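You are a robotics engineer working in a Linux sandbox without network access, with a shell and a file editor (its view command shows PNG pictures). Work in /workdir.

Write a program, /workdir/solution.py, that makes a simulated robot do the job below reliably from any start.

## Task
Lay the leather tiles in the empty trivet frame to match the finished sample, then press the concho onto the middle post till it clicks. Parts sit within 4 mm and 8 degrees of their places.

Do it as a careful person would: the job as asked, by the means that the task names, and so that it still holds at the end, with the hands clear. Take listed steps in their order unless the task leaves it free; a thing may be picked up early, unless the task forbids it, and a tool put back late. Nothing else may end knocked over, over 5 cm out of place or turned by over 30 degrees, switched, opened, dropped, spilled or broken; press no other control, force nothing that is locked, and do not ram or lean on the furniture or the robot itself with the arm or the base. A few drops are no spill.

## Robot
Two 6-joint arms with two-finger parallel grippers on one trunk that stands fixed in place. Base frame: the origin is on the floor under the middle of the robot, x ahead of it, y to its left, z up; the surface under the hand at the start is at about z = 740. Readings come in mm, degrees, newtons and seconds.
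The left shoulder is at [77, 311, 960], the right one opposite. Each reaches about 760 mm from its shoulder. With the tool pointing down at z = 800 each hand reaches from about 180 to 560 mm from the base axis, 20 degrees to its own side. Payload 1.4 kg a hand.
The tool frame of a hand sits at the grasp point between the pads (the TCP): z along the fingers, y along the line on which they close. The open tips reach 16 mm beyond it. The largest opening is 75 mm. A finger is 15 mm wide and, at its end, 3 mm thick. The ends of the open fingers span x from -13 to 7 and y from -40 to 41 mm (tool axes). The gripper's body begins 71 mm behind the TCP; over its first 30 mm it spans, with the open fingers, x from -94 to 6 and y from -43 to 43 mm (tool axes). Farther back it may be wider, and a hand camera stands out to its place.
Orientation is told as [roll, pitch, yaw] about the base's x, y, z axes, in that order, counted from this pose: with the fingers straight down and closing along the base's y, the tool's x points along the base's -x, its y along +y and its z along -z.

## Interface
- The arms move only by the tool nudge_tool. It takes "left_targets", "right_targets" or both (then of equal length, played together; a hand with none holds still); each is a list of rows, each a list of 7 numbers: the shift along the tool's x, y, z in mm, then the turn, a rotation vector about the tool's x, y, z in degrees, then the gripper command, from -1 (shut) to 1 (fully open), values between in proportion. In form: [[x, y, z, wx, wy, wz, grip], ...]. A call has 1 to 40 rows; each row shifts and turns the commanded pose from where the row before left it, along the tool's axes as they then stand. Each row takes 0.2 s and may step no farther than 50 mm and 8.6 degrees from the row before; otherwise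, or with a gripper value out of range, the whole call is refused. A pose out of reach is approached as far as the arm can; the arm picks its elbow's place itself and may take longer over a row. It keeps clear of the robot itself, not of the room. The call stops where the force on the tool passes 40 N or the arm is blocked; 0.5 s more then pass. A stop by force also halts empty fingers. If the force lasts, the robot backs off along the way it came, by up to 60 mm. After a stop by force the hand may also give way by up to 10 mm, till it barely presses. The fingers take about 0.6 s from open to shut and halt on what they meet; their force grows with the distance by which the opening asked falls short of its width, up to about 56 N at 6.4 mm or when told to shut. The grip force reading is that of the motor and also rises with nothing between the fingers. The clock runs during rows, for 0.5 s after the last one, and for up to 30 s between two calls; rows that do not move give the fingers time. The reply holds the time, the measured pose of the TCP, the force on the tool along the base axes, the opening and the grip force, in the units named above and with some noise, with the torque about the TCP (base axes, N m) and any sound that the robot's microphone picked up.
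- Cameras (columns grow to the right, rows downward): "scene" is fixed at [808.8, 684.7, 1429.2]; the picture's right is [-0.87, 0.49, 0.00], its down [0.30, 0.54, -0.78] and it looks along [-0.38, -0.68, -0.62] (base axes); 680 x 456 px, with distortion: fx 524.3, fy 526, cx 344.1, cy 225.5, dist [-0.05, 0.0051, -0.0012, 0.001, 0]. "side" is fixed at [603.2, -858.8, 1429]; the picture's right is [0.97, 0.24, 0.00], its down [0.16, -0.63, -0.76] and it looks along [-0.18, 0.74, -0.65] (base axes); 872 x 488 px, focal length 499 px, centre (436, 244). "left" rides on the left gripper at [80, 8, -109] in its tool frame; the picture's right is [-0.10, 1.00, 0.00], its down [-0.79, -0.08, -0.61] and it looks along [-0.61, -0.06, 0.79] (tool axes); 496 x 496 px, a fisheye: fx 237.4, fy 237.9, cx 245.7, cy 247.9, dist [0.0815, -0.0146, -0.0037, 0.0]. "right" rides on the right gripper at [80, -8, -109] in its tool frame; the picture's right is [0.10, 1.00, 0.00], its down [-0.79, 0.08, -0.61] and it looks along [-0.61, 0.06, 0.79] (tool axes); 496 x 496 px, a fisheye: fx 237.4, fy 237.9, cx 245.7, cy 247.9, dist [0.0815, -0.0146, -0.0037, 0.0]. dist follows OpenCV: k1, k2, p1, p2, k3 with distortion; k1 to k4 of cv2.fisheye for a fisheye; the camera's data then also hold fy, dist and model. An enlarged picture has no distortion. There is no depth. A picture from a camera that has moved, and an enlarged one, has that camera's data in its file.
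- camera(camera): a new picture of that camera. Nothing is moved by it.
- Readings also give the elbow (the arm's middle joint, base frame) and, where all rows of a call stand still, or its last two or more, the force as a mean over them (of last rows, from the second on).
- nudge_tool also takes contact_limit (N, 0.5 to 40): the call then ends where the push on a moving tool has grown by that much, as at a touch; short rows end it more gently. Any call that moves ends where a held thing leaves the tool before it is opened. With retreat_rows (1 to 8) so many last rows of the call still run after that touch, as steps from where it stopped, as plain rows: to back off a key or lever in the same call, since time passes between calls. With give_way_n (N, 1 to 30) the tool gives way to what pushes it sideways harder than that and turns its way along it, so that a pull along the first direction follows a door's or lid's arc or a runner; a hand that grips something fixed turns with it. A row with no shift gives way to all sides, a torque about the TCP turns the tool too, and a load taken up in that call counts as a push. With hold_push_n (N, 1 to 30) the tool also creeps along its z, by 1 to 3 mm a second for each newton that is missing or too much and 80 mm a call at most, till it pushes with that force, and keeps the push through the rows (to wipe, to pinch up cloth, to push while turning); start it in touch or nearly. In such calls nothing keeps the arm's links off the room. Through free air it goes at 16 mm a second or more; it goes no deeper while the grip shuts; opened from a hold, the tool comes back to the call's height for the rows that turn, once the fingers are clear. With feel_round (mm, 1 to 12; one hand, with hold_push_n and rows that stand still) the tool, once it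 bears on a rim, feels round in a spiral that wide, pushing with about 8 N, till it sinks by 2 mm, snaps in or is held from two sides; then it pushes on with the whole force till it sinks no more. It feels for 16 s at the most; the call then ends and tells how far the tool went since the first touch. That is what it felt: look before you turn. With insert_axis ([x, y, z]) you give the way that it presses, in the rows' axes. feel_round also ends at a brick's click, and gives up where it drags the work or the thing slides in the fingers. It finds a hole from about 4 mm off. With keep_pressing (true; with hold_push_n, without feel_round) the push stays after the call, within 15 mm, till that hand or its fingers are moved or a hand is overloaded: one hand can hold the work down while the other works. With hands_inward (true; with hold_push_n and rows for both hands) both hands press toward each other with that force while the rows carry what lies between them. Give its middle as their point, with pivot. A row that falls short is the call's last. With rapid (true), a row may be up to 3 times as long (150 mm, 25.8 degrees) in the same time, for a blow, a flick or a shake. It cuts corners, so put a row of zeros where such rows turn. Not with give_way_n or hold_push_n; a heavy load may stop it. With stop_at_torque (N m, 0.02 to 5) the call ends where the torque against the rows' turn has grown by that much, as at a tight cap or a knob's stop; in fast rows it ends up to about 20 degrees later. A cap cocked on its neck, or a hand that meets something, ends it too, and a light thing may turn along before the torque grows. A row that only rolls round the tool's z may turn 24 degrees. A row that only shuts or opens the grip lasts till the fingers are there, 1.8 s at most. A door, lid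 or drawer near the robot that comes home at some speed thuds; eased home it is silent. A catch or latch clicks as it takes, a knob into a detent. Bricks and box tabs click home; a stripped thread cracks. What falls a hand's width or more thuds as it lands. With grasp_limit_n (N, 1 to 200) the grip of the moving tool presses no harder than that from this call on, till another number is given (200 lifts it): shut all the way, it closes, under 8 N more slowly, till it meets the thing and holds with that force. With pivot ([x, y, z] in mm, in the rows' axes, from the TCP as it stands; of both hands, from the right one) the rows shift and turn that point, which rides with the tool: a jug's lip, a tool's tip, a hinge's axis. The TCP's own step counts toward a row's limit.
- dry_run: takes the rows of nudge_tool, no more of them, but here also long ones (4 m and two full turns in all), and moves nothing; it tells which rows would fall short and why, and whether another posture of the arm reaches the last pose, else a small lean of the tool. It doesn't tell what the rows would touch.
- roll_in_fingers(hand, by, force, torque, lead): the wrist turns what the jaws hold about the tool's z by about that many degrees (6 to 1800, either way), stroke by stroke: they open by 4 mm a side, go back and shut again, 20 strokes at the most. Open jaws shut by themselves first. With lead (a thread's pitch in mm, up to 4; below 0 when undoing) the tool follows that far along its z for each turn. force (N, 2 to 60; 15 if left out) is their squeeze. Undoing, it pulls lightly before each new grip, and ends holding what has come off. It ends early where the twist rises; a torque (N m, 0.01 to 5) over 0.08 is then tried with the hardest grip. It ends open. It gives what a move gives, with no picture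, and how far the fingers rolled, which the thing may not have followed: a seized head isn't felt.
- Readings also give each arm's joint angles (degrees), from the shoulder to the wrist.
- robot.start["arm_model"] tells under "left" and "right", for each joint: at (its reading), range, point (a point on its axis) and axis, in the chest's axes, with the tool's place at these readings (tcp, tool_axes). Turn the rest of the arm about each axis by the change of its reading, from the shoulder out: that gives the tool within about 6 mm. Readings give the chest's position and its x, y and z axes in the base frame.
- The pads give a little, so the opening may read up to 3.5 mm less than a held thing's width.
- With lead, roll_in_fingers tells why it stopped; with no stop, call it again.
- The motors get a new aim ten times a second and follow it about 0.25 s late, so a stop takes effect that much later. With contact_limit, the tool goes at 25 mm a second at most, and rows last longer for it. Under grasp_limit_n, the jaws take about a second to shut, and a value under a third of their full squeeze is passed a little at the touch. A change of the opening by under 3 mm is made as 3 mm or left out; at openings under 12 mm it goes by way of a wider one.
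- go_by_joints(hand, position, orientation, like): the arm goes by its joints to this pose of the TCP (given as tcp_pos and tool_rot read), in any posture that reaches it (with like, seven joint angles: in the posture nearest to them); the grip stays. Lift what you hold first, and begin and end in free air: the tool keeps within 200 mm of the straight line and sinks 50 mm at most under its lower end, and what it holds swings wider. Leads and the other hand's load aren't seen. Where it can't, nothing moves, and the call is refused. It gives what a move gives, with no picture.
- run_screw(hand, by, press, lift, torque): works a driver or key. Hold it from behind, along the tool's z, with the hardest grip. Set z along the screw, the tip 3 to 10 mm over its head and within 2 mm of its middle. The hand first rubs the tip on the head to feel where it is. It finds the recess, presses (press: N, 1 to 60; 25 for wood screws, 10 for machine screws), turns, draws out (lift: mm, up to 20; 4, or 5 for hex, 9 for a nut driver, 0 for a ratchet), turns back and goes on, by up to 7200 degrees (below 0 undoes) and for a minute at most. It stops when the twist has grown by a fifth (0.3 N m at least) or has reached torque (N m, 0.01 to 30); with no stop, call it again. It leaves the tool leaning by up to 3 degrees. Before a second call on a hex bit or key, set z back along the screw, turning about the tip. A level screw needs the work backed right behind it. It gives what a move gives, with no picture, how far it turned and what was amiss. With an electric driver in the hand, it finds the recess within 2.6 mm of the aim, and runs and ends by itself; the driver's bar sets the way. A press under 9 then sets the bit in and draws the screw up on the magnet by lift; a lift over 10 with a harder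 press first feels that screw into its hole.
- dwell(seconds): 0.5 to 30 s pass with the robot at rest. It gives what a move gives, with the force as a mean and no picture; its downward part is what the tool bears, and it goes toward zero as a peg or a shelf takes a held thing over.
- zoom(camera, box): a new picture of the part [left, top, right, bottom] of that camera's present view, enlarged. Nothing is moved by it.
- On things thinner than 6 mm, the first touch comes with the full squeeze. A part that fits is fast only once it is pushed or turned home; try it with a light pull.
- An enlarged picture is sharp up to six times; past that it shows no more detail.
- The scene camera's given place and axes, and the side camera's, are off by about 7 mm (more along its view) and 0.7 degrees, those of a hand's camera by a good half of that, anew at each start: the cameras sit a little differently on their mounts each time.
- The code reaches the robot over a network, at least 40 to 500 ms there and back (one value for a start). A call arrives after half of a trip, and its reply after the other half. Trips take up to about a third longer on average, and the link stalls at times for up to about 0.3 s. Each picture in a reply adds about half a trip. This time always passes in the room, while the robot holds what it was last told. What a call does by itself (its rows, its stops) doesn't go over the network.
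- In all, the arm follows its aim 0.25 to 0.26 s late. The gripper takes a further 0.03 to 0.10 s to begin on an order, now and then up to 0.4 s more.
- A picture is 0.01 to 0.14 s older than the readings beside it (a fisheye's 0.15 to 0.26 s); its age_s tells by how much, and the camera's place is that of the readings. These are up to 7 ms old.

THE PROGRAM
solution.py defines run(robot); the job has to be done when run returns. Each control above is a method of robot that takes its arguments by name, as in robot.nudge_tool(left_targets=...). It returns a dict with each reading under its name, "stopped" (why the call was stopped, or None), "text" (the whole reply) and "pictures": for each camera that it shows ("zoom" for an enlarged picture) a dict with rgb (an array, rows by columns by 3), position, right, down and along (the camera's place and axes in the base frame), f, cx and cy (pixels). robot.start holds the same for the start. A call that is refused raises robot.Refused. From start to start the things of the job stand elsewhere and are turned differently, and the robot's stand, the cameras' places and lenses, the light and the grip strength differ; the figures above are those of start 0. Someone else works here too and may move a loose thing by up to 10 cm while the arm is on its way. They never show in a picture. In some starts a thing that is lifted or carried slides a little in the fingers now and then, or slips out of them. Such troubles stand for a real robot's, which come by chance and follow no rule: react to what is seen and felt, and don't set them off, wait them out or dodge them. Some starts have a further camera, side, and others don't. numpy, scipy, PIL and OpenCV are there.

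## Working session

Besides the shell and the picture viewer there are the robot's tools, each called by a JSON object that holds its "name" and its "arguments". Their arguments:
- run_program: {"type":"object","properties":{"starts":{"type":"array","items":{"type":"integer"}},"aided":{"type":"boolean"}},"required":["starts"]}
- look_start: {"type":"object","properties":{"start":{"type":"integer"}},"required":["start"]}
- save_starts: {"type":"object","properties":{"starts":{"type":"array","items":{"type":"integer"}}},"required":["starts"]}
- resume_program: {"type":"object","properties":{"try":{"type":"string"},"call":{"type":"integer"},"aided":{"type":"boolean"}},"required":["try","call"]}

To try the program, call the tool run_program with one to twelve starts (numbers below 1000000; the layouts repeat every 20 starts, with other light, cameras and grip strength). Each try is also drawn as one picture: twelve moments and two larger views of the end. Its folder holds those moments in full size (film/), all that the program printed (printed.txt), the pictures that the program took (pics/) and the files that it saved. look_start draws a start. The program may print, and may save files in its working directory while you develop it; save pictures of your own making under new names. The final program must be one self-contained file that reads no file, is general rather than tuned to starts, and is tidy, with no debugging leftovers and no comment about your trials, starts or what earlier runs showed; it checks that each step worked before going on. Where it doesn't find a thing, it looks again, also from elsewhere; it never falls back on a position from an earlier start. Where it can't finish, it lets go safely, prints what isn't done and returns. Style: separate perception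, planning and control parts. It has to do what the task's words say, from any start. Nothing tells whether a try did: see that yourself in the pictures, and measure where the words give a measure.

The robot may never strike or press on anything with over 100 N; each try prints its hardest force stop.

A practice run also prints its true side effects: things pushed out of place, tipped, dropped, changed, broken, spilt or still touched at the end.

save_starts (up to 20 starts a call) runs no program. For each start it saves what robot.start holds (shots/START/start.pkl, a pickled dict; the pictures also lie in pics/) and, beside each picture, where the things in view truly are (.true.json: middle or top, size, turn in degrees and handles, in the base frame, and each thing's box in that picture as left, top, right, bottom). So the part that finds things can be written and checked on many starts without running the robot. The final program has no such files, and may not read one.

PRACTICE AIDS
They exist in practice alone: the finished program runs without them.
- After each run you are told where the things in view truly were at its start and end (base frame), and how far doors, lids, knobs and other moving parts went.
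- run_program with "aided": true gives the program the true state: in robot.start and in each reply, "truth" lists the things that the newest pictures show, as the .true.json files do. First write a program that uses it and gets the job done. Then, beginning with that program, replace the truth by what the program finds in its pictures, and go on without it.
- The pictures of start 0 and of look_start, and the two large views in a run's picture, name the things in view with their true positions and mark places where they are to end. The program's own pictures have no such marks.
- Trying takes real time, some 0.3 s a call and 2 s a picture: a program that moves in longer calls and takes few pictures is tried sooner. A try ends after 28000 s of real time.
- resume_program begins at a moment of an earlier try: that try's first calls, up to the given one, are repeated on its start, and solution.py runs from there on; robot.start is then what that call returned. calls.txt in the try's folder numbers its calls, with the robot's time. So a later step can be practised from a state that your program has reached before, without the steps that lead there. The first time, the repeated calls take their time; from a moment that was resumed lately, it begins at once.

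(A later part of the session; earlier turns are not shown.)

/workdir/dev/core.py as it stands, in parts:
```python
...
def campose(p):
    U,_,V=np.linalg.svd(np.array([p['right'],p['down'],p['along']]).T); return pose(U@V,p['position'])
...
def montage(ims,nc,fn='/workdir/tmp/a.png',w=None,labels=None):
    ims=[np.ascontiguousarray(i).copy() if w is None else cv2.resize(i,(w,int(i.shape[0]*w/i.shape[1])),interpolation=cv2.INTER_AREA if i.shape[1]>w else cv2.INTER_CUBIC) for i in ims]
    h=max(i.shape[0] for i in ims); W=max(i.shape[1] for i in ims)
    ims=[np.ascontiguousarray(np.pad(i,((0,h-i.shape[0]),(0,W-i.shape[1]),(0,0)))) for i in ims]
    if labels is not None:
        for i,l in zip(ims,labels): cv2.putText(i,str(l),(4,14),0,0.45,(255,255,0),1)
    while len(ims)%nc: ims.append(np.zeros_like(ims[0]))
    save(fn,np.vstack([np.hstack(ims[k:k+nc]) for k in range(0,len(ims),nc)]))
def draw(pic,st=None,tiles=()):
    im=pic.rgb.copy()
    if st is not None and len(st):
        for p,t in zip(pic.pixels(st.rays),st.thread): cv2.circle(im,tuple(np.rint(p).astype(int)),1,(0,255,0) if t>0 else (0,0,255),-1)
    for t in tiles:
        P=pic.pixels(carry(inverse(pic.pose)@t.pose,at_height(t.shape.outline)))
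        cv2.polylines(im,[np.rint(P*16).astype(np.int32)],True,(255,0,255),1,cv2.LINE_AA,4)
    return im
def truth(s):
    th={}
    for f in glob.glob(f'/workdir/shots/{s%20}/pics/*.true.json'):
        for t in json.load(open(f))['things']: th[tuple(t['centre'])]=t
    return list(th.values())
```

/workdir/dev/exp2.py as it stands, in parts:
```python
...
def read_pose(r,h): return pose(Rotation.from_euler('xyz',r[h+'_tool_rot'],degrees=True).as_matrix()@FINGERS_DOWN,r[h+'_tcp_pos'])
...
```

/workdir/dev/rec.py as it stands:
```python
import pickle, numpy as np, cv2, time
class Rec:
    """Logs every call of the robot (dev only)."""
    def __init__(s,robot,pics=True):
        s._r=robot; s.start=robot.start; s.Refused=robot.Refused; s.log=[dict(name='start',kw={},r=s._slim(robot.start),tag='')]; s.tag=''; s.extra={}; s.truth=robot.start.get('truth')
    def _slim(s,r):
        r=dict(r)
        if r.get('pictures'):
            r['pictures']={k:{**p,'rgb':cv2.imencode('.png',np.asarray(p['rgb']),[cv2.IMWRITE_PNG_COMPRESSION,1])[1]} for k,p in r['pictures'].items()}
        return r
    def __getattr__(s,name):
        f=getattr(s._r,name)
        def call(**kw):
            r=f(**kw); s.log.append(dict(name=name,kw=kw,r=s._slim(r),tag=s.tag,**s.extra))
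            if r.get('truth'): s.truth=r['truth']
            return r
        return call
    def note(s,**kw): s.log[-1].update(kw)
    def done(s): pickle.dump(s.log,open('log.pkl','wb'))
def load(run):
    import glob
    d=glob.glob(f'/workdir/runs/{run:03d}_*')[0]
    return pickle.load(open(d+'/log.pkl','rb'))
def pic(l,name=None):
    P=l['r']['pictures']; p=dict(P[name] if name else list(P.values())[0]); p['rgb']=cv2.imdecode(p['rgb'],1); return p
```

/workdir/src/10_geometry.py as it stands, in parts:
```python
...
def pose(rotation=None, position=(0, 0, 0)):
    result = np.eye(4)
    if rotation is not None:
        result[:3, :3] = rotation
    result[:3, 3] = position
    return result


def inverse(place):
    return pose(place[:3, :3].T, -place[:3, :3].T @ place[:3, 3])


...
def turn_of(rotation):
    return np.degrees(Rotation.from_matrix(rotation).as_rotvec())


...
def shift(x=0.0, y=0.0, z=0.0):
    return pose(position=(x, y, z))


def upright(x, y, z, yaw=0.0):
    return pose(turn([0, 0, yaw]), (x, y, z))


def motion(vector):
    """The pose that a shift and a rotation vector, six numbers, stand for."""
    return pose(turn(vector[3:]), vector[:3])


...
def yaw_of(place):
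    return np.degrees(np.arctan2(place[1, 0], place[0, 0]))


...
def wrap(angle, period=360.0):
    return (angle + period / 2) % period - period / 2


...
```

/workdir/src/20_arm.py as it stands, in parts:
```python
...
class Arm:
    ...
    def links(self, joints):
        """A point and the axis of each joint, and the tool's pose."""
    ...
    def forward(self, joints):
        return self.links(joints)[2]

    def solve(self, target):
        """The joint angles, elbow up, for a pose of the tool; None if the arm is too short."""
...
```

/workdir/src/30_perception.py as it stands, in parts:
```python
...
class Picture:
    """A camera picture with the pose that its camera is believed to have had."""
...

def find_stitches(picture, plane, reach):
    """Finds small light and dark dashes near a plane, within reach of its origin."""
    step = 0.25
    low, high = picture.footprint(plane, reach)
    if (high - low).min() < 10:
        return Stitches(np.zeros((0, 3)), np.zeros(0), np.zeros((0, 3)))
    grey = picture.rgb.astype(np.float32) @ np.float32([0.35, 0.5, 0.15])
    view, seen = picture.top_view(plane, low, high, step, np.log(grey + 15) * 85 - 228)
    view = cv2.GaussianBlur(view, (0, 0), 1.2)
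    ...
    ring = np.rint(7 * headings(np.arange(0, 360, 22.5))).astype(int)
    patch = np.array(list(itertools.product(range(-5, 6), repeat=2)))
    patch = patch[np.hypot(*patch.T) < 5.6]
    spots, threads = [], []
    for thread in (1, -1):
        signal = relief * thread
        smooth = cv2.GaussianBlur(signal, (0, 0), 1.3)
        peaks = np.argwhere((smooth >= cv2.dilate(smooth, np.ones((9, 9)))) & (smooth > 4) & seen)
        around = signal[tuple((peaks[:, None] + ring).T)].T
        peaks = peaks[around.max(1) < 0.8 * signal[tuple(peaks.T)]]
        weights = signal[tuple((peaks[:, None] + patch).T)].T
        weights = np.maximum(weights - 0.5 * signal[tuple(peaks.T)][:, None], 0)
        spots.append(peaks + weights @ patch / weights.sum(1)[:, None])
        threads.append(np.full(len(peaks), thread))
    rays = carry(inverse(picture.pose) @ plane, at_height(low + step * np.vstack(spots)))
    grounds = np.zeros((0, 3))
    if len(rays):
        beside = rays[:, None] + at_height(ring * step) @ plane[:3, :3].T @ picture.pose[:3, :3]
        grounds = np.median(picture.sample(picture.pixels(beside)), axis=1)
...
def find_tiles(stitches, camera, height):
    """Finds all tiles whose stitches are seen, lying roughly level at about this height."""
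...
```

{"name": "run_program", "arguments": {"starts": [1,2,3,5], "aided": true}}

```text
start 1: the program ran to its end; ended at 308 s after 206 calls; force stops 0; side effects: none; picture: runs/007_start1/film.png
truly, at the start (base frame, mm): leather diamond tile middle [350.0, 230.0, 754.0], turned -87.0 degrees; leather diamond tile middle [460.0, -181.0, 754.0], turned -157.0 degrees; leather diamond tile middle [439.0, -286.0, 754.0], turned -177.0 degrees; leather diamond tile middle [413.0, 432.0, 754.0], turned 154.0 degrees; leather diamond tile middle [303.0, 380.0, 754.0], turned 146.0 degrees; leather diamond tile middle [532.0, -338.0, 754.0], turned 6.0 degrees; leather diamond tile middle [517.0, 261.0, 754.0], turned -123.0 degrees; leather diamond tile middle [265.0, -255.0, 754.0], turned -84.0 degrees; leather triangle tile middle [418.0, 203.0, 754.0], turned 61.0 degrees; leather triangle tile middle [406.0, 362.0, 754.0], turned -68.0 degrees; leather triangle tile middle [481.0, -111.0, 754.0], turned 100.0 degrees; leather triangle tile middle [354.0, -163.0, 754.0], turned -81.0 degrees; leather square tile middle [603.0, 319.0, 754.0], turned 178.0 degrees; leather square tile middle [265.0, 230.0, 754.0], turned -46.0 degrees; leather square tile middle [265.0, -140.0, 754.0], turned -45.0 degrees; leather square tile middle [340.0, -288.0, 754.0], turned 33.0 degrees
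truly, at the end (base frame, mm): leather diamond tile middle [350.0, 230.0, 754.0], turned -87.0 degrees; leather diamond tile middle [460.0, -181.0, 754.0], turned -157.0 degrees; leather diamond tile middle [439.0, -286.0, 754.0], turned -177.0 degrees; leather diamond tile middle [413.0, 432.0, 754.0], turned 154.0 degrees; leather diamond tile middle [303.0, 380.0, 754.0], turned 146.0 degrees; leather diamond tile middle [532.0, -338.0, 754.0], turned 6.0 degrees; leather diamond tile middle [517.0, 261.0, 754.0], turned -123.0 degrees; leather diamond tile middle [265.0, -255.0, 754.0], turned -84.0 degrees; leather triangle tile middle [418.0, 203.0, 754.0], turned 61.0 degrees; leather triangle tile middle [406.0, 362.0, 754.0], turned -68.0 degrees; leather triangle tile middle [481.0, -111.0, 754.0], turned 100.0 degrees; leather triangle tile middle [354.0, -163.0, 754.0], turned -81.0 degrees; leather square tile middle [603.0, 319.0, 754.0], turned 178.0 degrees; leather square tile middle [265.0, 230.0, 754.0], turned -46.0 degrees; leather square tile middle [265.0, -140.0, 754.0], turned -45.0 degrees; leather square tile middle [340.0, -288.0, 754.0], turned 33.0 degrees
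unreach [603. 319. 860.]
unreach [603. 319. 875.]
every row is in reach ['stopped', 'text', 'every row is in reach', 'truth', 'pictures']

start 2: the program ran to its end; ended at 218 s after 210 calls; force stops 0; side effects: none; picture: runs/007_start2/film.png
truly, at the start (base frame, mm): leather diamond tile middle [547.0, 226.0, 754.0], turned -61.0 degrees; leather diamond tile middle [542.0, -444.0, 754.0], turned 94.0 degrees; leather diamond tile middle [416.0, -248.0, 754.0], turned -61.0 degrees; leather diamond tile middle [434.0, 301.0, 754.0], turned -5.0 degrees; leather diamond tile middle [265.0, 245.0, 754.0], turned -94.0 degrees; leather diamond tile middle [509.0, -291.0, 754.0], turned -50.0 degrees; leather diamond tile middle [546.0, 340.0, 754.0], turned 14.0 degrees; leather diamond tile middle [385.0, -450.0, 754.0], turned 91.0 degrees; leather triangle tile middle [471.0, 234.0, 754.0], turned -42.0 degrees; leather triangle tile middle [317.0, 333.0, 754.0], turned 34.0 degrees; leather triangle tile middle [324.0, -439.0, 754.0], turned -82.0 degrees; leather triangle tile middle [435.0, -336.0, 754.0], turned 10.0 degrees; leather square tile middle [438.0, 113.0, 754.0], turned 11.0 degrees; leather square tile middle [340.0, 171.0, 754.0], turned 134.0 degrees; leather square tile middle [265.0, -240.0, 754.0], turned -45.0 degrees; leather square tile middle [350.0, -343.0, 754.0], turned -67.0 degrees
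truly, at the end (base frame, mm): leather diamond tile middle [549.0, 131.0, 754.0], turned -59.0 degrees; leather diamond tile middle [542.0, -444.0, 754.0], turned 94.0 degrees; leather diamond tile middle [416.0, -248.0, 754.0], turned -61.0 degrees; leather diamond tile middle [434.0, 301.0, 754.0], turned -5.0 degrees; leather diamond tile middle [265.0, 245.0, 754.0], turned -94.0 degrees; leather diamond tile middle [509.0, -291.0, 754.0], turned -50.0 degrees; leather diamond tile middle [546.0, 340.0, 754.0], turned 14.0 degrees; leather diamond tile middle [385.0, -450.0, 754.0], turned 91.0 degrees; leather triangle tile middle [471.0, 234.0, 754.0], turned -42.0 degrees; leather triangle tile middle [317.0, 333.0, 754.0], turned 34.0 degrees; leather triangle tile middle [324.0, -439.0, 754.0], turned -82.0 degrees; leather triangle tile middle [435.0, -336.0, 754.0], turned 10.0 degrees; leather square tile middle [438.0, 113.0, 754.0], turned 10.0 degrees; leather square tile middle [340.0, 171.0, 754.0], turned 134.0 degrees; leather square tile middle [265.0, -240.0, 754.0], turned -45.0 degrees; leather square tile middle [350.0, -343.0, 754.0], turned -67.0 degrees
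unreach [ 542. -444.  860.]
unreach [ 542. -444.  860.]
every row is in reach ['stopped', 'text', 'every row is in reach', 'truth', 'pictures']

start 3: the program ran to its end; ended at 214 s after 210 calls; force stops 0; side effects: none; picture: runs/007_start3/film.png
truly, at the start (base frame, mm): leather diamond tile middle [391.0, 373.0, 754.0], turned 147.0 degrees; leather diamond tile middle [300.0, -237.0, 754.0], turned 46.0 degrees; leather diamond tile middle [299.0, -152.0, 754.0], turned 175.0 degrees; leather diamond tile middle [487.0, 160.0, 754.0], turned 45.0 degrees; leather diamond tile middle [238.0, 307.0, 754.0], turned 105.0 degrees; leather diamond tile middle [441.0, -237.0, 754.0], turned 86.0 degrees; leather diamond tile middle [376.0, 141.0, 754.0], turned -52.0 degrees; leather diamond tile middle [215.0, -305.0, 754.0], turned -84.0 degrees; leather triangle tile middle [371.0, 283.0, 754.0], turned -99.0 degrees; leather triangle tile middle [469.0, 252.0, 754.0], turned 82.0 degrees; leather triangle tile middle [363.0, -389.0, 754.0], turned -164.0 degrees; leather triangle tile middle [450.0, -359.0, 754.0], turned -29.0 degrees; leather square tile middle [536.0, 362.0, 754.0], turned 14.0 degrees; leather square tile middle [275.0, 152.0, 754.0], turned 47.0 degrees; leather square tile middle [445.0, -147.0, 754.0], turned -179.0 degrees; leather square tile middle [290.0, -355.0, 754.0], turned -77.0 degrees
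truly, at the end (base frame, mm): leather diamond tile middle [391.0, 373.0, 754.0], turned 147.0 degrees; leather diamond tile middle [300.0, -237.0, 754.0], turned 46.0 degrees; leather diamond tile middle [299.0, -152.0, 754.0], turned 175.0 degrees; leather diamond tile middle [487.0, 160.0, 754.0], turned 45.0 degrees; leather diamond tile middle [238.0, 307.0, 754.0], turned 105.0 degrees; leather diamond tile middle [441.0, -237.0, 754.0], turned 86.0 degrees; leather diamond tile middle [376.0, 141.0, 754.0], turned -52.0 degrees; leather diamond tile middle [215.0, -305.0, 754.0], turned -84.0 degrees; leather triangle tile middle [371.0, 283.0, 754.0], turned -99.0 degrees; leather triangle tile middle [469.0, 252.0, 754.0], turned 82.0 degrees; leather triangle tile middle [363.0, -389.0, 754.0], turned -164.0 degrees; leather triangle tile middle [450.0, -359.0, 754.0], turned -29.0 degrees; leather square tile middle [536.0, 362.0, 754.0], turned 14.0 degrees; leather square tile middle [275.0, 152.0, 754.0], turned 47.0 degrees; leather square tile middle [445.0, -147.0, 754.0], turned -179.0 degrees; leather square tile middle [290.0, -355.0, 754.0], turned -77.0 degrees
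unreach [536. 362. 860.]
unreach [536. 362. 860.]
every row is in reach ['stopped', 'text', 'every row is in reach', 'truth', 'pictures']

start 5: the program ran to its end; ended at 242 s after 210 calls; force stops 0; side effects: none; picture: runs/007_start5/film.png
truly, at the start (base frame, mm): leather diamond tile middle [400.0, 80.0, 754.0], turned -87.0 degrees; leather diamond tile middle [403.0, -252.0, 754.0], turned -75.0 degrees; leather diamond tile middle [480.0, -260.0, 754.0], turned -87.0 degrees; leather diamond tile middle [461.0, 164.0, 754.0], turned -154.0 degrees; leather diamond tile middle [449.0, 287.0, 754.0], turned -51.0 degrees; leather diamond tile middle [556.0, -261.0, 754.0], turned 67.0 degrees; leather diamond tile middle [378.0, 289.0, 754.0], turned 82.0 degrees; leather diamond tile middle [424.0, -498.0, 754.0], turned -92.0 degrees; leather triangle tile middle [356.0, 178.0, 754.0], turned -32.0 degrees; leather triangle tile middle [542.0, 273.0, 754.0], turned 93.0 degrees; leather triangle tile middle [508.0, -499.0, 754.0], turned -157.0 degrees; leather triangle tile middle [637.0, -461.0, 754.0], turned -79.0 degrees; leather square tile middle [648.0, 250.0, 754.0], turned -19.0 degrees; leather square tile middle [315.0, 80.0, 754.0], turned -46.0 degrees; leather square tile middle [315.0, -290.0, 754.0], turned -45.0 degrees; leather square tile middle [421.0, -383.0, 754.0], turned -126.0 degrees
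truly, at the end (base frame, mm): leather diamond tile middle [400.0, 80.0, 754.0], turned -87.0 degrees; leather diamond tile middle [403.0, -252.0, 754.0], turned -75.0 degrees; leather diamond tile middle [480.0, -260.0, 754.0], turned -87.0 degrees; leather diamond tile middle [461.0, 164.0, 754.0], turned -154.0 degrees; leather diamond tile middle [449.0, 287.0, 754.0], turned -51.0 degrees; leather diamond tile middle [556.0, -261.0, 754.0], turned 67.0 degrees; leather diamond tile middle [378.0, 289.0, 754.0], turned 82.0 degrees; leather diamond tile middle [424.0, -498.0, 754.0], turned -92.0 degrees; leather triangle tile middle [356.0, 178.0, 754.0], turned -32.0 degrees; leather triangle tile middle [542.0, 273.0, 754.0], turned 93.0 degrees; leather triangle tile middle [508.0, -499.0, 754.0], turned -157.0 degrees; leather triangle tile middle [637.0, -461.0, 754.0], turned -79.0 degrees; leather square tile middle [648.0, 250.0, 754.0], turned -19.0 degrees; leather square tile middle [315.0, 80.0, 754.0], turned -46.0 degrees; leather square tile middle [315.0, -290.0, 754.0], turned -45.0 degrees; leather square tile middle [421.0, -383.0, 754.0], turned -126.0 degrees
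unreach [542. 273. 860.]
unreach [542. 273. 860.]
every row is in reach ['stopped', 'text', 'every row is in reach', 'truth', 'pictures']
```

```bash
cd /workdir && python3 - <<'EOF'
s=open('dev/rec.py').read()
s=s.replace('''def load(run):
    import glob
    d=glob.glob(f'/workdir/runs/{run:03d}_*')[0]''','''def load(run,start='*'):
    import glob
    d=glob.glob(f'/workdir/runs/{run:03d}_start{start}')[0]''')
open('dev/rec.py','w').write(s)
s=open('src/30_perception.py').read()
s=s.replace('''        around = signal[tuple((peaks[:, None] + ring).T)].T
        peaks = peaks[around.max(1) < 0.8 * signal[tuple(peaks.T)]]
''','''        around = thread * (view[tuple(peaks.T)] - view[tuple((peaks[:, None] + ring).T)]).T
        peaks = peaks[(around.min(1) > RATIO * signal[tuple(peaks.T)]) & (around.min(1) > LEAST)]
''').replace("def find_stitches(","RATIO, LEAST = 0.3, 4\ndef find_stitches(")
open('src/30_perception.py','w').write(s)
EOF
cat > tmp/t3.py <<'EOF'
import sys; sys.path.insert(0,'/workdir/dev')
from core import *
from rec import *
ims=[]
for s in (1,2,3,5):
    L=load(7,s); found=[]
    for l in L:
        if l['tag']!='survey' or l['name']!='zoom': continue
        d=pic(l); p=Picture(d,campose(d))
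        st=find_stitches(p,upright(*p.pose[:2,3],760),400); T=find_tiles(st,p.pose,760); found+=T
        ims.append(draw(p,st,T))
    out=[]
    for t in truth(s):
        m=[f for f in found if f.shape.name in t['name'] and np.hypot(*(f.pose[:2,3]-t['centre'][:2]))<40]
        out.append(t['name'][8]+':'+','.join(f'{f.quality:.2f}{f.colour[:1]}' for f in m))
    print(s,len(found),out)
montage([ims[i] for i in (1,3,4,10,25,28,37,46,55,58,73,82)],4,w=420)
EOF
python3 tmp/t3.py
```

```text
1 50 ['d:0.93r', 'd:0.83t,0.83t,0.93t', 'd:0.93r,0.93r', 'd:0.93t,0.93t,0.80t', 'd:0.93r,0.80r', 'd:0.93t,0.62t', 'd:0.93r', 'd:0.93t', 't:0.90,0.93', 't:0.87,0.87,0.90,0.87', 't:0.84,0.71,0.90,0.90', 't:0.74,0.87,0.68', 's:1.00,1.00', 's:1.00', 's:1.00,1.00', 's:1.00,1.00']
2 37 ['d:0.80r,0.93r', 'd:0.93t,0.93t', 'd:0.93r', 'd:0.93t,0.67t', 'd:0.93r', 'd:0.93t', 'd:0.93r,0.65r', 'd:0.93t,0.93t', 't:0.81,0.87', 't:0.90', 't:0.93,0.93', 't:0.90,0.84', 's:1.00,1.00', 's:0.98,1.00', 's:1.00', 's:0.88,0.71']
3 36 ['d:0.96r,0.93r', 'd:0.93t', 'd:0.93r,0.93r', 'd:0.93t', 'd:0.93r', 'd:0.93t,0.93t', 'd:0.93r,0.93r', 'd:0.93t', 't:0.93', 't:0.81,0.74', 't:0.93,0.74', 't:0.64,0.81', 's:0.81,0.71,1.00', 's:1.00,1.00', 's:1.00,1.00', 's:0.69,0.83,0.81']
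5 33 ['d:0.93r,0.93r,0.83r', 'd:0.93t', 'd:0.93r,0.93r', 'd:0.80t,0.93t', 'd:0.93r,0.93r', 'd:0.93t,0.93t', 'd:0.93r', 'd:0.93t,0.93t', 't:0.64,0.93', 't:0.97,0.90', 't:0.93,0.87', 't:0.90', 's:1.00', 's:1.00,1.00,1.00', 's:1.00', 's:1.00,1.00']
```

View /workdir/tmp/a.png

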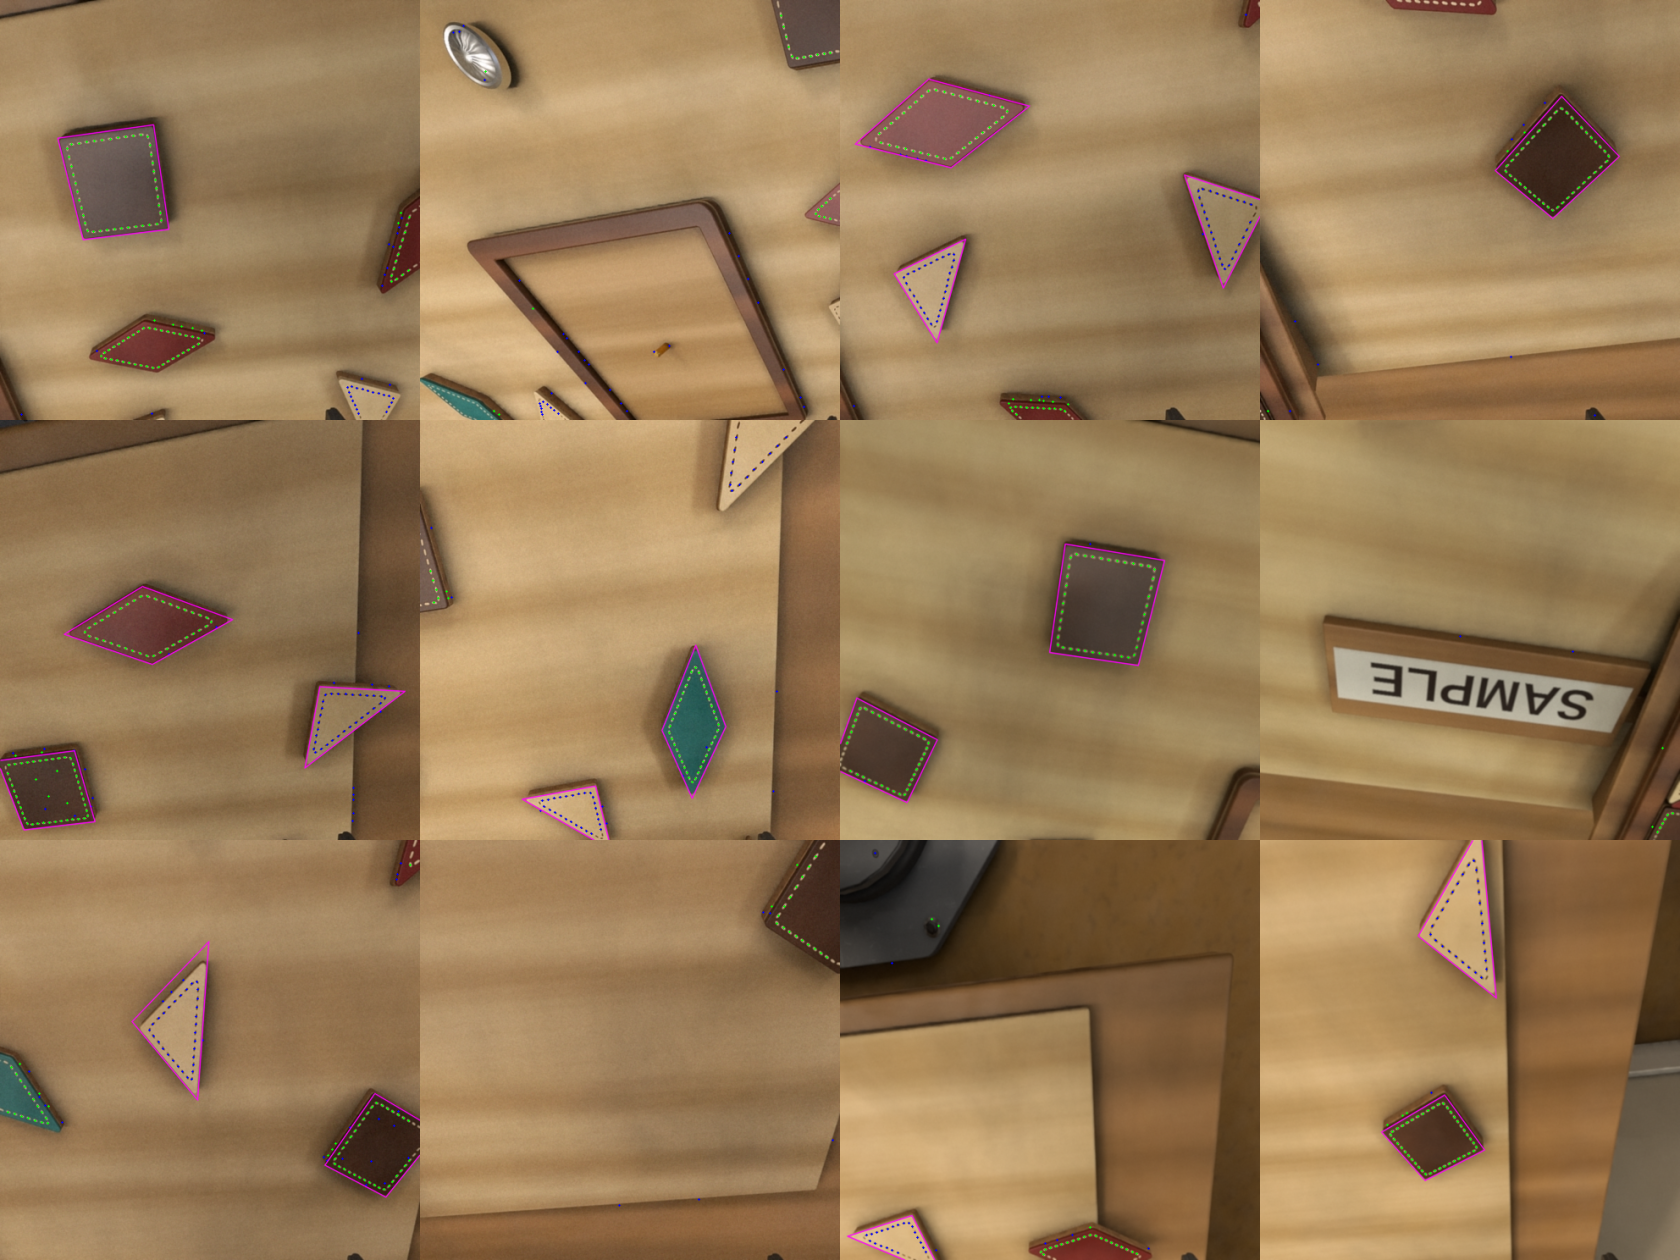

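```bash
cd /workdir && python3 - <<'EOF'
s=open('src/30_perception.py').read()
s=s.replace('''        around = thread * (view[tuple(peaks.T)] - view[tuple((peaks[:, None] + ring).T)]).T
        peaks = peaks[(around.min(1) > RATIO * signal[tuple(peaks.T)]) & (around.min(1) > LEAST)]
''','''        drop = (thread * (view[tuple(peaks.T)] - view[tuple((peaks[:, None] + ring).T)])).min(0)
        clear = drop > np.maximum(0.3 * signal[tuple(peaks.T)], 4)
        peaks, drop = peaks[clear], drop[clear]
        if len(peaks):
            strongest = [drop[near].max() for near in cKDTree(peaks).query_ball_point(peaks, 32)]
            peaks = peaks[drop > 0.35 * np.array(strongest)]
''').replace("RATIO, LEAST = 0.3, 4\n","")
open('src/30_perception.py','w').write(s)
EOF
python3 tmp/t3.py
cat > tmp/t4.py <<'EOF'
import sys; sys.path.insert(0,'/workdir/dev')
from core import *
from rec import *
from exp2 import read_pose
out={}
for s in (1,2,3,5):
    L=load(7,s); st0=L[0]['r']
    for h in ('left','right'):
        A=Arm(st0,h); mount=inverse(read_pose(st0,h))@campose(st0['pictures'][h]); D=[]
        for l in L:
            if l['tag']!='tile' or l['name']!='zoom' or l['h']!=h: continue
            d=pic(l); p=Picture(d,campose(d)); t=l['tile']
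            T=find_tiles(find_stitches(p,upright(*t['centre'][:2],760),80),p.pose,760)
            T=[f for f in T if f.shape.name in t['name'] and np.hypot(*(f.pose[:2,3]-t['centre'][:2]))<40]
            if not T: print('miss',t); continue
            f=T[0]; yaw=t['yaw']+(45 if f.shape is SQUARE else 0); yaw=yaw_of(f.pose)+wrap(yaw-yaw_of(f.pose),f.shape.symmetry)
            W=upright(*t['centre'][:2],760,yaw)
            if f.shape is TRIANGLE: W=W@shift(x=-1.95)
            tool=W@inverse(f.pose)@p.pose@inverse(mount); q=A.solve(p.pose@inverse(mount)); qt=A.solve(tool)
            if qt is None: continue
            D.append((q,qt-q,f.shape.name,tool,A.solve(l['aim'])-q))
            if s==1 or (s==3 and h=='right'): print(s,h[0],f.shape.name[0],q.round(),(qt-q).round(1),(A.solve(l['aim'])-q).round(2))
        out[s,h]=D; d=np.array([x[1] for x in D]); print(s,h,'mean',d.mean(0),'std',d.std(0),'track',np.array([x[4] for x in D]).mean(0),np.array([x[4] for x in D]).std(0))
pickle.dump(out,open('tmp/delta.pkl','wb'))
EOF
python3 tmp/t4.py
```

```text
1 52 ['d:0.93r,0.93r', 'd:0.83t,0.83t,0.93t', 'd:0.93r,0.93r', 'd:0.93t,0.93t,0.80t', 'd:0.93r,0.80r', 'd:0.93t,0.62t', 'd:0.93r', 'd:0.93t', 't:0.90,0.93', 't:0.87,0.84,0.90,0.87', 't:0.84,0.68,0.90,0.87', 't:0.71,0.87,0.61', 's:1.00,1.00', 's:1.00', 's:1.00,1.00', 's:1.00,1.00']
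2 37 ['d:0.93r,0.93r', 'd:0.93t,0.93t', 'd:0.93r', 'd:0.93t,0.67t', 'd:0.93r', 'd:0.93t', 'd:0.93r,0.65r', 'd:0.93t,0.93t', 't:0.81,0.87', 't:0.87', 't:0.90,0.93', 't:0.90,0.84', 's:1.00,1.00', 's:0.98,1.00', 's:1.00', 's:0.88,0.71']
3 39 ['d:0.96r,0.93r', 'd:0.93t', 'd:0.93r,0.93r', 'd:0.93t,0.93t', 'd:0.93r', 'd:0.93t,0.93t', 'd:0.93r,0.93r', 'd:0.93t', 't:0.93', 't:0.81,0.90', 't:0.93,0.93', 't:0.90,0.81,0.90', 's:0.81,0.79,1.00', 's:1.00,1.00', 's:1.00,1.00', 's:0.69,0.83,0.81']
5 33 ['d:0.93r,0.93r,0.83r', 'd:0.93t', 'd:0.93r,0.93r', 'd:0.80t,0.93t', 'd:0.93r,0.93r', 'd:0.93t,0.93t', 'd:0.93r', 'd:0.93t,0.93t', 't:0.64,0.93', 't:0.90,0.90', 't:0.90,0.84', 't:0.90', 's:1.00', 's:1.00,1.00,1.00', 's:1.00', 's:1.00,1.00']
1 l d [ 13.  25. 113.  42.  90.   0.] [ 0.3 -5.2  5.  -4.1 -1.1 -1.3] [ 0.07  0.23 -0.16  0.06  0.01 -0.2 ]
1 l d [  6.  21. 120.  39.  90.  63.] [ 0.5 -5.2  4.6 -3.8 -1.2 -1. ] [-0.21  0.19 -0.27  0.1  -0.04 -0.15]
1 l d [-14.  35.  97.  48.  90. -64.] [-1.4 -4.4  4.8 -4.4 -1.1 -3.3] [-0.07  0.16 -0.15  0.16 -0.15 -0.12]
1 l d [-24.  39.  90.  51.  90.  27.] [-1.2 -5.   6.3 -5.5 -1.4 -3.1] [ 0.01  0.31 -0.29  0.02  0.04  0.11]
1 l d [-14.  17. 125.  38.  90. -26.] [-1.8 -5.1  4.1 -3.1 -1.3 -3.9] [ 0.08  0.1   0.05 -0.41  0.09  0.02]
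1 l d [-28.   9. 136.  36.  90.  90.] [-1.3 -5.3  3.2 -2.6 -1.3 -3.7] [-0.35  0.38 -0.13 -0.4  -0.27 -0.1 ]
1 l d [ 10.  47.  75.  57.  90. -94.] [-0.3 -4.8  6.3 -5.9 -0.9 -2. ] [-0.13  0.11  0.15 -0.21 -0.02 -0.34]
1 l d [ 5. 62. 49. 70. 90. -0.] [-0.2 -8.  13.2 -9.2 -1.2 -2. ] [-0.01  0.07 -0.11 -0.08 -0.04  0.32]
1 l t [15. 39. 90. 51. 90.  0.] [ -0.6 -13.9  20.3  -2.3   1.3 177. ] [-0.13  0.06  0.11 -0.13  0.03 -0.16]
1 l t [ 9. 34. 99. 47. 90. 64.] [  11.4   -2.7    2.1    5.1    0.4 -171.2] [-0.1   0.18 -0.03 -0.2  -0.03  0.04]
1 l t [ -4.  30. 105.  45.  90. -64.] [-12.1  -3.1   2.3   4.8   1.9 165.7] [-0.12  0.25 -0.22  0.03 -0.06  0.04]
1 l t [-13.  34.  98.  47.  90.  27.] [   7.1  -10.9   14.9    0.7    0.7 -175. ] [-0.3   0.22 -0.06  0.02  0.04  0.26]
miss {'name': 'leather square tile', 'centre': [603.0, 319.0, 754.0], 'size': [60.0, 60.0, 11.0], 'yaw': 178.0, 'tilt': 0, 'foot_top_z': [749.0, 760.0]}
1 left mean [ 0.05 -6.13  7.26 -2.52 -0.44 -1.99] std [ 5.31  3.12  5.5   4.03  1.13 99.47] track [-0.1   0.19 -0.09 -0.09 -0.03 -0.02] [0.13 0.09 0.14 0.18 0.09 0.18]
1 r d [17. 49. 72. 58. 90.  0.] [ 0.2 -1.6  1.1  1.1  1.1 -0. ] [-0.04  0.36 -0.44  0.32 -0.04 -0.07]
1 r d [ 22.  44.  82.  54.  90. -64.] [-0.7 -1.1  0.2  1.3  1.2 -0.8] [-0.08 -0.3   0.6  -0.46  0.04 -0.45]
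1 r d [-4. 36. 96. 49. 90. 64.] [ 1.1 -0.8 -0.7  2.   0.6  0.6] [-0.17  0.07  0.27 -0.61 -0.1   0.17]
1 r d [  5.  40.  89.  51.  90. -27.] [-0.2 -1.7  0.8  1.2  0.8 -0.6] [-0.07 -0.01  0.32 -0.27 -0.02  0.05]
1 r d [-7. 66. 41. 73. 90. 27.] [ 0.7 -1.3  0.9  1.2  0.6  0.4] [-0.07 -0.36  0.42 -0.35 -0.22  0.19]
1 r d [  1.  51.  69.  60.  90. -95.] [-0.7  0.  -1.9  2.3  0.6 -0.8] [-0.    0.17  0.07 -0.22  0.25 -0.12]
1 r d [  0.  -0. 146.  35.  90.  88.] [ 2.  -1.1 -1.1  2.5  0.7  2.4] [-0.17 -0.03  0.15 -0.4  -0.06 -0.  ]
1 r d [ 12.   9. 135.  36.  90.   0.] [ 0.1 -2.   0.1  2.4  1.1  0.6] [-0.1   0.12 -0.02 -0.14 -0.11 -0.37]
1 r t [24. 63. 47. 70. 90.  0.] [   0.   -22.8   40.3  -18.2   -1.1 -179.8] [ 0.06 -0.03  0.13 -0.05  0.13 -0.03]
1 r t [ 29.  54.  63.  63.  90. -65.] [ -9.7  -8.1  13.2  -5.4  -1.3 170.6] [-0.11 -0.02  0.3  -0.21  0.09 -0.42]
1 r t [ 18.  25. 113.  41.  90.  63.] [  12.6   -5.7    6.4   -1.1   -1.2 -167.5] [-0.21  0.56 -0.77  0.37 -0.08 -0.05]
1 r t [ 29.  29. 107.  44.  90. -26.] [ -7.6 -13.6  18.2  -4.4  -1.4 172.5] [-0.15  0.31 -0.22  0.12  0.01 -0.18]
1 r s [ 34.  17. 125.  38.  90.  26.] [ 0.5 -1.6  0.2  2.   1.4  0.6] [-0.23  0.42 -0.42  0.12 -0.13 -0.02]
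1 r s [ 48.  10. 134.  36.  90. -90.] [-1.5 -0.8 -0.8  2.1  1.7 -1.5] [-0.04 -0.08  0.37 -0.39  0.12 -0.1 ]
1 right mean [-0.23 -4.43  5.49 -0.78  0.35 -0.25] std [ 4.77  6.23 11.22  5.39  1.06 92.29] track [-0.1   0.08  0.06 -0.16 -0.01 -0.1 ] [0.08 0.25 0.37 0.28 0.12 0.19]
miss {'name': 'leather diamond tile', 'centre': [547.0, 226.0, 754.0], 'size': [75.0, 33.0, 11.0], 'yaw': -61.0, 'tilt': 0, 'foot_top_z': [749.0, 760.0]}
miss {'name': 'leather diamond tile', 'centre': [547.0, 226.0, 754.0], 'size': [75.0, 33.0, 11.0], 'yaw': -61.0, 'tilt': 0, 'foot_top_z': [749.0, 760.0]}
2 left mean [ 0.18 -3.2   5.43 -2.   -0.27 -2.66] std [ 6.67  6.2   9.8   4.14  0.65 98.44] track [ 0.04  0.2   0.02 -0.22 -0.05  0.09] [0.13 0.29 0.36 0.21 0.09 0.2 ]
2 right mean [-0.55 -3.99  7.51 -4.54 -0.08 23.28] std [ 5.42  3.78  5.93  2.36  0.45 88.48] track [ 0.07  0.01  0.17 -0.02  0.    0.04] [0.26 0.22 0.29 0.25 0.11 0.25]
3 left mean [ -0.36  -1.96   2.94  -0.18  -0.11 -24.78] std [ 4.97  7.03 11.33  5.84  0.43 89.02] track [ 0.   -0.02  0.32 -0.34  0.01 -0.05] [0.13 0.32 0.58 0.3  0.18 0.16]
3 r d [ 15.  16. 126.  37.  90.   0.] [-0.4  3.5 -4.6  4.5  1.9  0.9] [-0.    0.19 -0.17  0.01  0.05 -0.2 ]
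3 r d [ 24.  12. 132.  36.  90. -61.] [-0.5  3.6 -4.3  4.3  1.9  0.6] [ 0.04 -0.15  0.05  0.11  0.24  0.12]
3 r d [ 24.  18. 124.  38.  90.  62.] [-0.9  3.  -4.   4.4  2.2 -0.3] [-0.02 -0.11 -0.24  0.3  -0.09  0.16]
3 r d [ 36.  21. 119.  40.  90. -26.] [-1.   3.1 -4.1  4.5  2.3 -0.3] [-0.04  0.31 -0.1  -0.05  0.13 -0.26]
3 r d [ 6. 41. 87. 52. 90. 27.] [ 0.1  3.8 -6.4  6.2  1.8  1.2] [-0.01  0.45 -0.63  0.56 -0.16  0.33]
3 r d [ 16.  33. 101.  46.  90. -93.] [ 0.1  3.6 -5.6  5.8  1.8  1.4] [-0.29  0.02  0.07 -0.26  0.01 -0.36]
3 r t [-25.  20. 121.  39.  90.  91.] [  14.7    1.2   -1.1   -3.4   -0.8 -164.7] [ 0.1   0.54 -0.42  0.12 -0.1   0.53]
3 r t [-17.  29. 107.  44.  90.  -0.] [ -1.3 -18.9  27.6 -11.9  -1.4 179.2] [ 0.16  0.18  0.09 -0.05 -0.02  0.18]
3 r t [-9. 44. 82. 54. 90. -0.] [ -1.2 -19.5  32.9 -16.8  -1.6 179.8] [-0.    0.41 -0.42  0.12 -0.01  0.08]
3 r t [ -3.  38.  91.  50.  90. -64.] [-13.4  -7.9  13.6  -9.   -2.6 167.7] [ 0.01  0.43 -0.35 -0.14 -0.1  -0.03]
3 r s [16. 43. 84. 53. 90. 64.] [-0.4  3.6 -5.9  5.9  2.   0.6] [ 0.02 -0.09  0.37 -0.23  0.09  0.17]
3 r s [ 25.  47.  76.  57.  90. -27.] [-0.4  4.4 -7.5  6.8  2.1  0.6] [-0.22  0.26 -0.38  0.11 -0.03 -0.39]
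3 r s [-18.  13. 130.  36.  90.  25.] [ 1.6  3.2 -3.8  4.2  1.3  2.6] [ 0.06  0.25 -0.34  0.2  -0.26  0.36]
3 r s [ -2.   5. 140.  35.  90. -89.] [ 1.4  3.7 -3.9  3.7  1.5  2.7] [-0.25  0.44 -0.1  -0.59  0.16 -0.15]
3 right mean [-0.11 -0.69  1.64  0.67  0.89 26.57] std [ 5.39  8.11 12.71  7.44  1.63 88.58] track [-0.03  0.22 -0.18  0.02 -0.01  0.04] [0.13 0.22 0.26 0.26 0.13 0.27]
5 left mean [  0.36  -3.19   6.1   -2.03  -0.22 -25.28] std [ 5.11  8.47 15.13  8.4   0.72 88.5 ] track [-0.    0.11 -0.2   0.18 -0.02 -0.09] [0.21 0.32 0.59 0.35 0.13 0.24]
5 right mean [-0.91  0.72 -0.81  2.4   0.33  0.65] std [ 2.39  4.04  7.72 10.59  0.44 66.13] track [ 0.1   0.16 -0.16  0.04 -0.03 -0.05] [0.27 0.36 0.47 0.3  0.16 0.3 ]
```

```bash
cd /workdir && sed -i 's/yaw=t\[.yaw.\]+(45 if f.shape is SQUARE else 0)/yaw=t["yaw"]+(45 if f.shape is SQUARE else 180)/; s/^            if s==1 or.*$//' tmp/t4.py && python3 tmp/t4.py | grep -v miss
cat > tmp/t5.py <<'EOF'
import sys; sys.path.insert(0,'/workdir/dev')
from core import *
out=pickle.load(open('tmp/delta.pkl','rb'))
for (s,h),D in out.items():
    A=Arm(pickle.load(open(f'shots/{s}/start.pkl','rb')),h)
    def lev(q):
        P,ax,T=A.links(q); c=(T@shift(z=-100))[:3,3]
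        return np.cross(c-P,[0,0,-1.])[:,None,:].dot(np.eye(3))[:,0].__mul__(ax).sum(1)/400
    for mode in ('off','off+mount','off+mount+sag'):
        def res(x):
            o=[]
            for q,d,k,tool,tr in D:
                qq=q+x[:6]+(lev(q)*np.r_[0,x[12:15],0,0] if 'sag' in mode else 0)
                T=A.forward(qq)@(motion(x[6:12]) if 'mount' in mode else np.eye(4))
                o.append(np.r_[T[:3,3]-tool[:3,3],turn_of(T[:3,:3]@tool[:3,:3].T)*3])
            return np.r_[np.concatenate(o),x[:6]*.2,x[6:9]*.3,x[9:12]*3,x[12:]*.3]
        r=least_squares(res,np.zeros(15),loss='soft_l1'); e=r.fun[:-15].reshape(-1,6)
        print(s,h[0],mode.ljust(14),r.x.round(1),np.sqrt((e**2).mean(0))/[1,1,1,3,3,3])
EOF
python3 tmp/t5.py
```

```text
1 left mean [-0.52 -5.23  5.84 -4.85 -1.21 -2.55] std [0.8  0.86 2.41 1.6  0.13 0.89] track [-0.1   0.19 -0.09 -0.09 -0.03 -0.02] [0.13 0.09 0.14 0.18 0.09 0.18]
1 right mean [ 0.12 -1.21  0.03  1.7   1.09  0.1 ] std [0.9  0.51 0.95 0.56 0.34 0.95] track [-0.1   0.08  0.06 -0.16 -0.01 -0.1 ] [0.08 0.25 0.37 0.28 0.12 0.19]
2 left mean [ 0.    0.65 -0.46  0.29 -0.66 -2.83] std [0.21 0.31 0.5  0.51 0.39 0.35] track [ 0.04  0.2   0.02 -0.22 -0.05  0.09] [0.13 0.29 0.36 0.21 0.09 0.2 ]
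2 right mean [-0.17 -2.23  4.84 -5.17 -0.24 -2.05] std [0.64 1.23 2.65 1.34 0.42 0.73] track [ 0.07  0.01  0.17 -0.02  0.    0.04] [0.26 0.22 0.29 0.25 0.11 0.25]
3 left mean [-0.07  1.4  -2.49  3.01 -0.33  1.22] std [0.53 1.07 2.09 1.07 0.29 0.76] track [ 0.   -0.02  0.32 -0.34  0.01 -0.05] [0.13 0.32 0.58 0.3  0.18 0.16]
3 right mean [ 0.31  3.5  -5.07  5.16  1.74  1.27] std [0.9  0.44 1.27 0.99 0.33 0.93] track [-0.03  0.22 -0.18  0.02 -0.01  0.04] [0.13 0.22 0.26 0.26 0.13 0.27]
5 left mean [-0.59  1.92 -2.88  3.05 -0.6  -0.52] std [0.37 1.66 3.48 1.84 0.22 0.31] track [-0.    0.11 -0.2   0.18 -0.02 -0.09] [0.21 0.32 0.59 0.35 0.13 0.24]
5 right mean [-0.32  0.92 -1.2   0.47  0.44  1.23] std [0.3  0.55 1.03 0.52 0.33 0.36] track [ 0.1   0.16 -0.16  0.04 -0.03 -0.05] [0.27 0.36 0.47 0.3  0.16 0.3 ]
1 l off            [-0.4 -4.6  5.  -4.6 -1.2 -2.4  0.   0.   0.   0.   0.   0.   0.   0.   0. ] [4.61 4.69 4.39 0.12 0.22 0.32]
1 l off+mount      [ -0.2  -1.4   5.6  -8.5  -1.1  -2.2   4.9   0.2 -22.1   0.1   0.1   0.    0.    0.    0. ] [4.42 4.53 0.28 0.07 0.15 0.32]
1 l off+mount+sag  [ -0.1  -4.3   4.2  -6.7  -1.1  -2.2   5.    0.7 -12.1   0.    0.1   0.    1.7   2.1  -1.5] [3.11 4.62 1.   0.07 0.3  0.32]
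1 r off            [-0.1 -1.  -0.2  1.8  1.1 -0.1  0.   0.   0.   0.   0.   0.   0.   0.   0. ] [3.31 5.14 1.82 0.3  0.24 0.28]
1 r off+mount      [ 0.1  0.2 -0.7  0.8  1.1  0.1  7.1  0.1 -6.   0.   0.2 -0.   0.   0.   0. ] [0.71 1.48 0.52 0.32 0.11 0.28]
1 r off+mount+sag  [ 0.1 -0.1 -0.4  1.1  1.1  0.1  7.3  0.1 -5.2  0.   0.3 -0.   0.2 -0.7  2.4] [0.66 1.41 0.53 0.32 0.1  0.28]
2 l off            [-0.   0.5 -0.2  0.1 -0.7 -2.9  0.   0.   0.   0.   0.   0.   0.   0.   0. ] [0.61 1.35 0.63 0.42 0.26 0.28]
2 l off+mount      [-0.1  0.5 -0.6  0.8 -0.8 -3.  -0.2 -0.3  2.2 -0.2 -0.3  0.   0.   0.   0. ] [0.75 1.3  0.47 0.22 0.16 0.28]
2 l off+mount+sag  [-0.1  0.2 -0.2  1.  -0.8 -3.  -0.2 -0.3  2.6 -0.2 -0.4  0.   0.3 -1.2  1.5] [0.61 1.31 0.53 0.22 0.15 0.28]
2 r off            [-0.2 -1.5  3.4 -4.3 -0.3 -2.1  0.   0.   0.   0.   0.   0.   0.   0.   0. ] [3.77 2.52 1.25 0.3  0.42 0.27]
2 r off+mount      [-0.2 -1.   4.1 -5.7 -0.1 -2.1  0.7 -0.  -5.4 -0.2  0.3 -0.   0.   0.   0. ] [4.05 2.76 0.42 0.14 0.22 0.27]
2 r off+mount+sag  [-0.2 -2.4  2.5 -5.1 -0.1 -2.1  0.7  0.4 -0.3 -0.2  0.3 -0.   0.6  3.1 -4.2] [2.88 2.65 0.94 0.21 0.22 0.27]
3 l off            [ 0.1  0.9 -1.7  2.6 -0.3  1.5  0.   0.   0.   0.   0.   0.   0.   0.   0. ] [2.95 4.38 0.83 0.29 0.11 0.32]
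3 l off+mount      [-0.3  1.  -2.2  2.9 -0.3  1.   1.9 -3.5  1.3  0.   0.2  0.   0.   0.   0. ] [1.54 3.44 0.81 0.31 0.11 0.32]
3 l off+mount+sag  [-0.3  2.2 -2.3  2.5 -0.3  1.   2.7 -3.6 -1.7  0.   0.2  0.  -0.8  0.3  1.5] [1.16 3.27 0.81 0.29 0.21 0.32]
3 r off            [ 0.   3.2 -4.7  5.   1.8  1.   0.   0.   0.   0.   0.   0.   0.   0.   0. ] [2.76 6.19 2.51 0.29 0.14 0.26]
3 r off+mount      [ 0.1  1.8 -5.5  7.2  1.8  1.1 -2.5 -0.5 11.9 -0.   0.1  0.   0.   0.   0. ] [2.64 6.43 0.65 0.28 0.14 0.27]
3 r off+mount+sag  [ 0.   4.  -4.8  5.7  1.7  1.  -2.3 -0.6  3.7  0.   0.1  0.  -1.6 -0.2  1.1] [1.41 6.59 0.82 0.28 0.36 0.27]
5 l off            [-0.5  1.3 -1.8  2.4 -0.6 -0.4  0.   0.   0.   0.   0.   0.   0.   0.   0. ] [1.51 3.24 1.05 0.25 0.15 0.3 ]
5 l off+mount      [-0.7  1.2 -1.8  2.5 -0.7 -0.6  0.6 -1.3  0.8 -0.1  0.2  0.   0.   0.   0. ] [1.24 3.11 0.98 0.23 0.11 0.29]
5 l off+mount+sag  [-0.7  2.5 -1.5  1.9 -0.7 -0.6  0.7 -1.3 -2.5 -0.1  0.2  0.  -0.9 -0.4  0. ] [0.75 3.1  0.85 0.2  0.2  0.29]
5 r off            [-0.4  0.9 -1.1  0.3  0.5  1.1  0.   0.   0.   0.   0.   0.   0.   0.   0. ] [3.46 3.2  0.66 0.4  0.43 0.28]
5 r off+mount      [-0.1  0.5 -0.4  0.1  0.1  1.5 -2.2 -4.9  0.3  0.6  0.1  0.   0.   0.   0. ] [0.33 0.77 0.46 0.18 0.11 0.27]
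5 r off+mount+sag  [-0.   0.1 -0.2  0.3  0.1  1.5 -2.1 -5.   1.3  0.6  0.1  0.   0.3 -0.4  1.4] [0.34 0.74 0.47 0.18 0.07 0.27]
```

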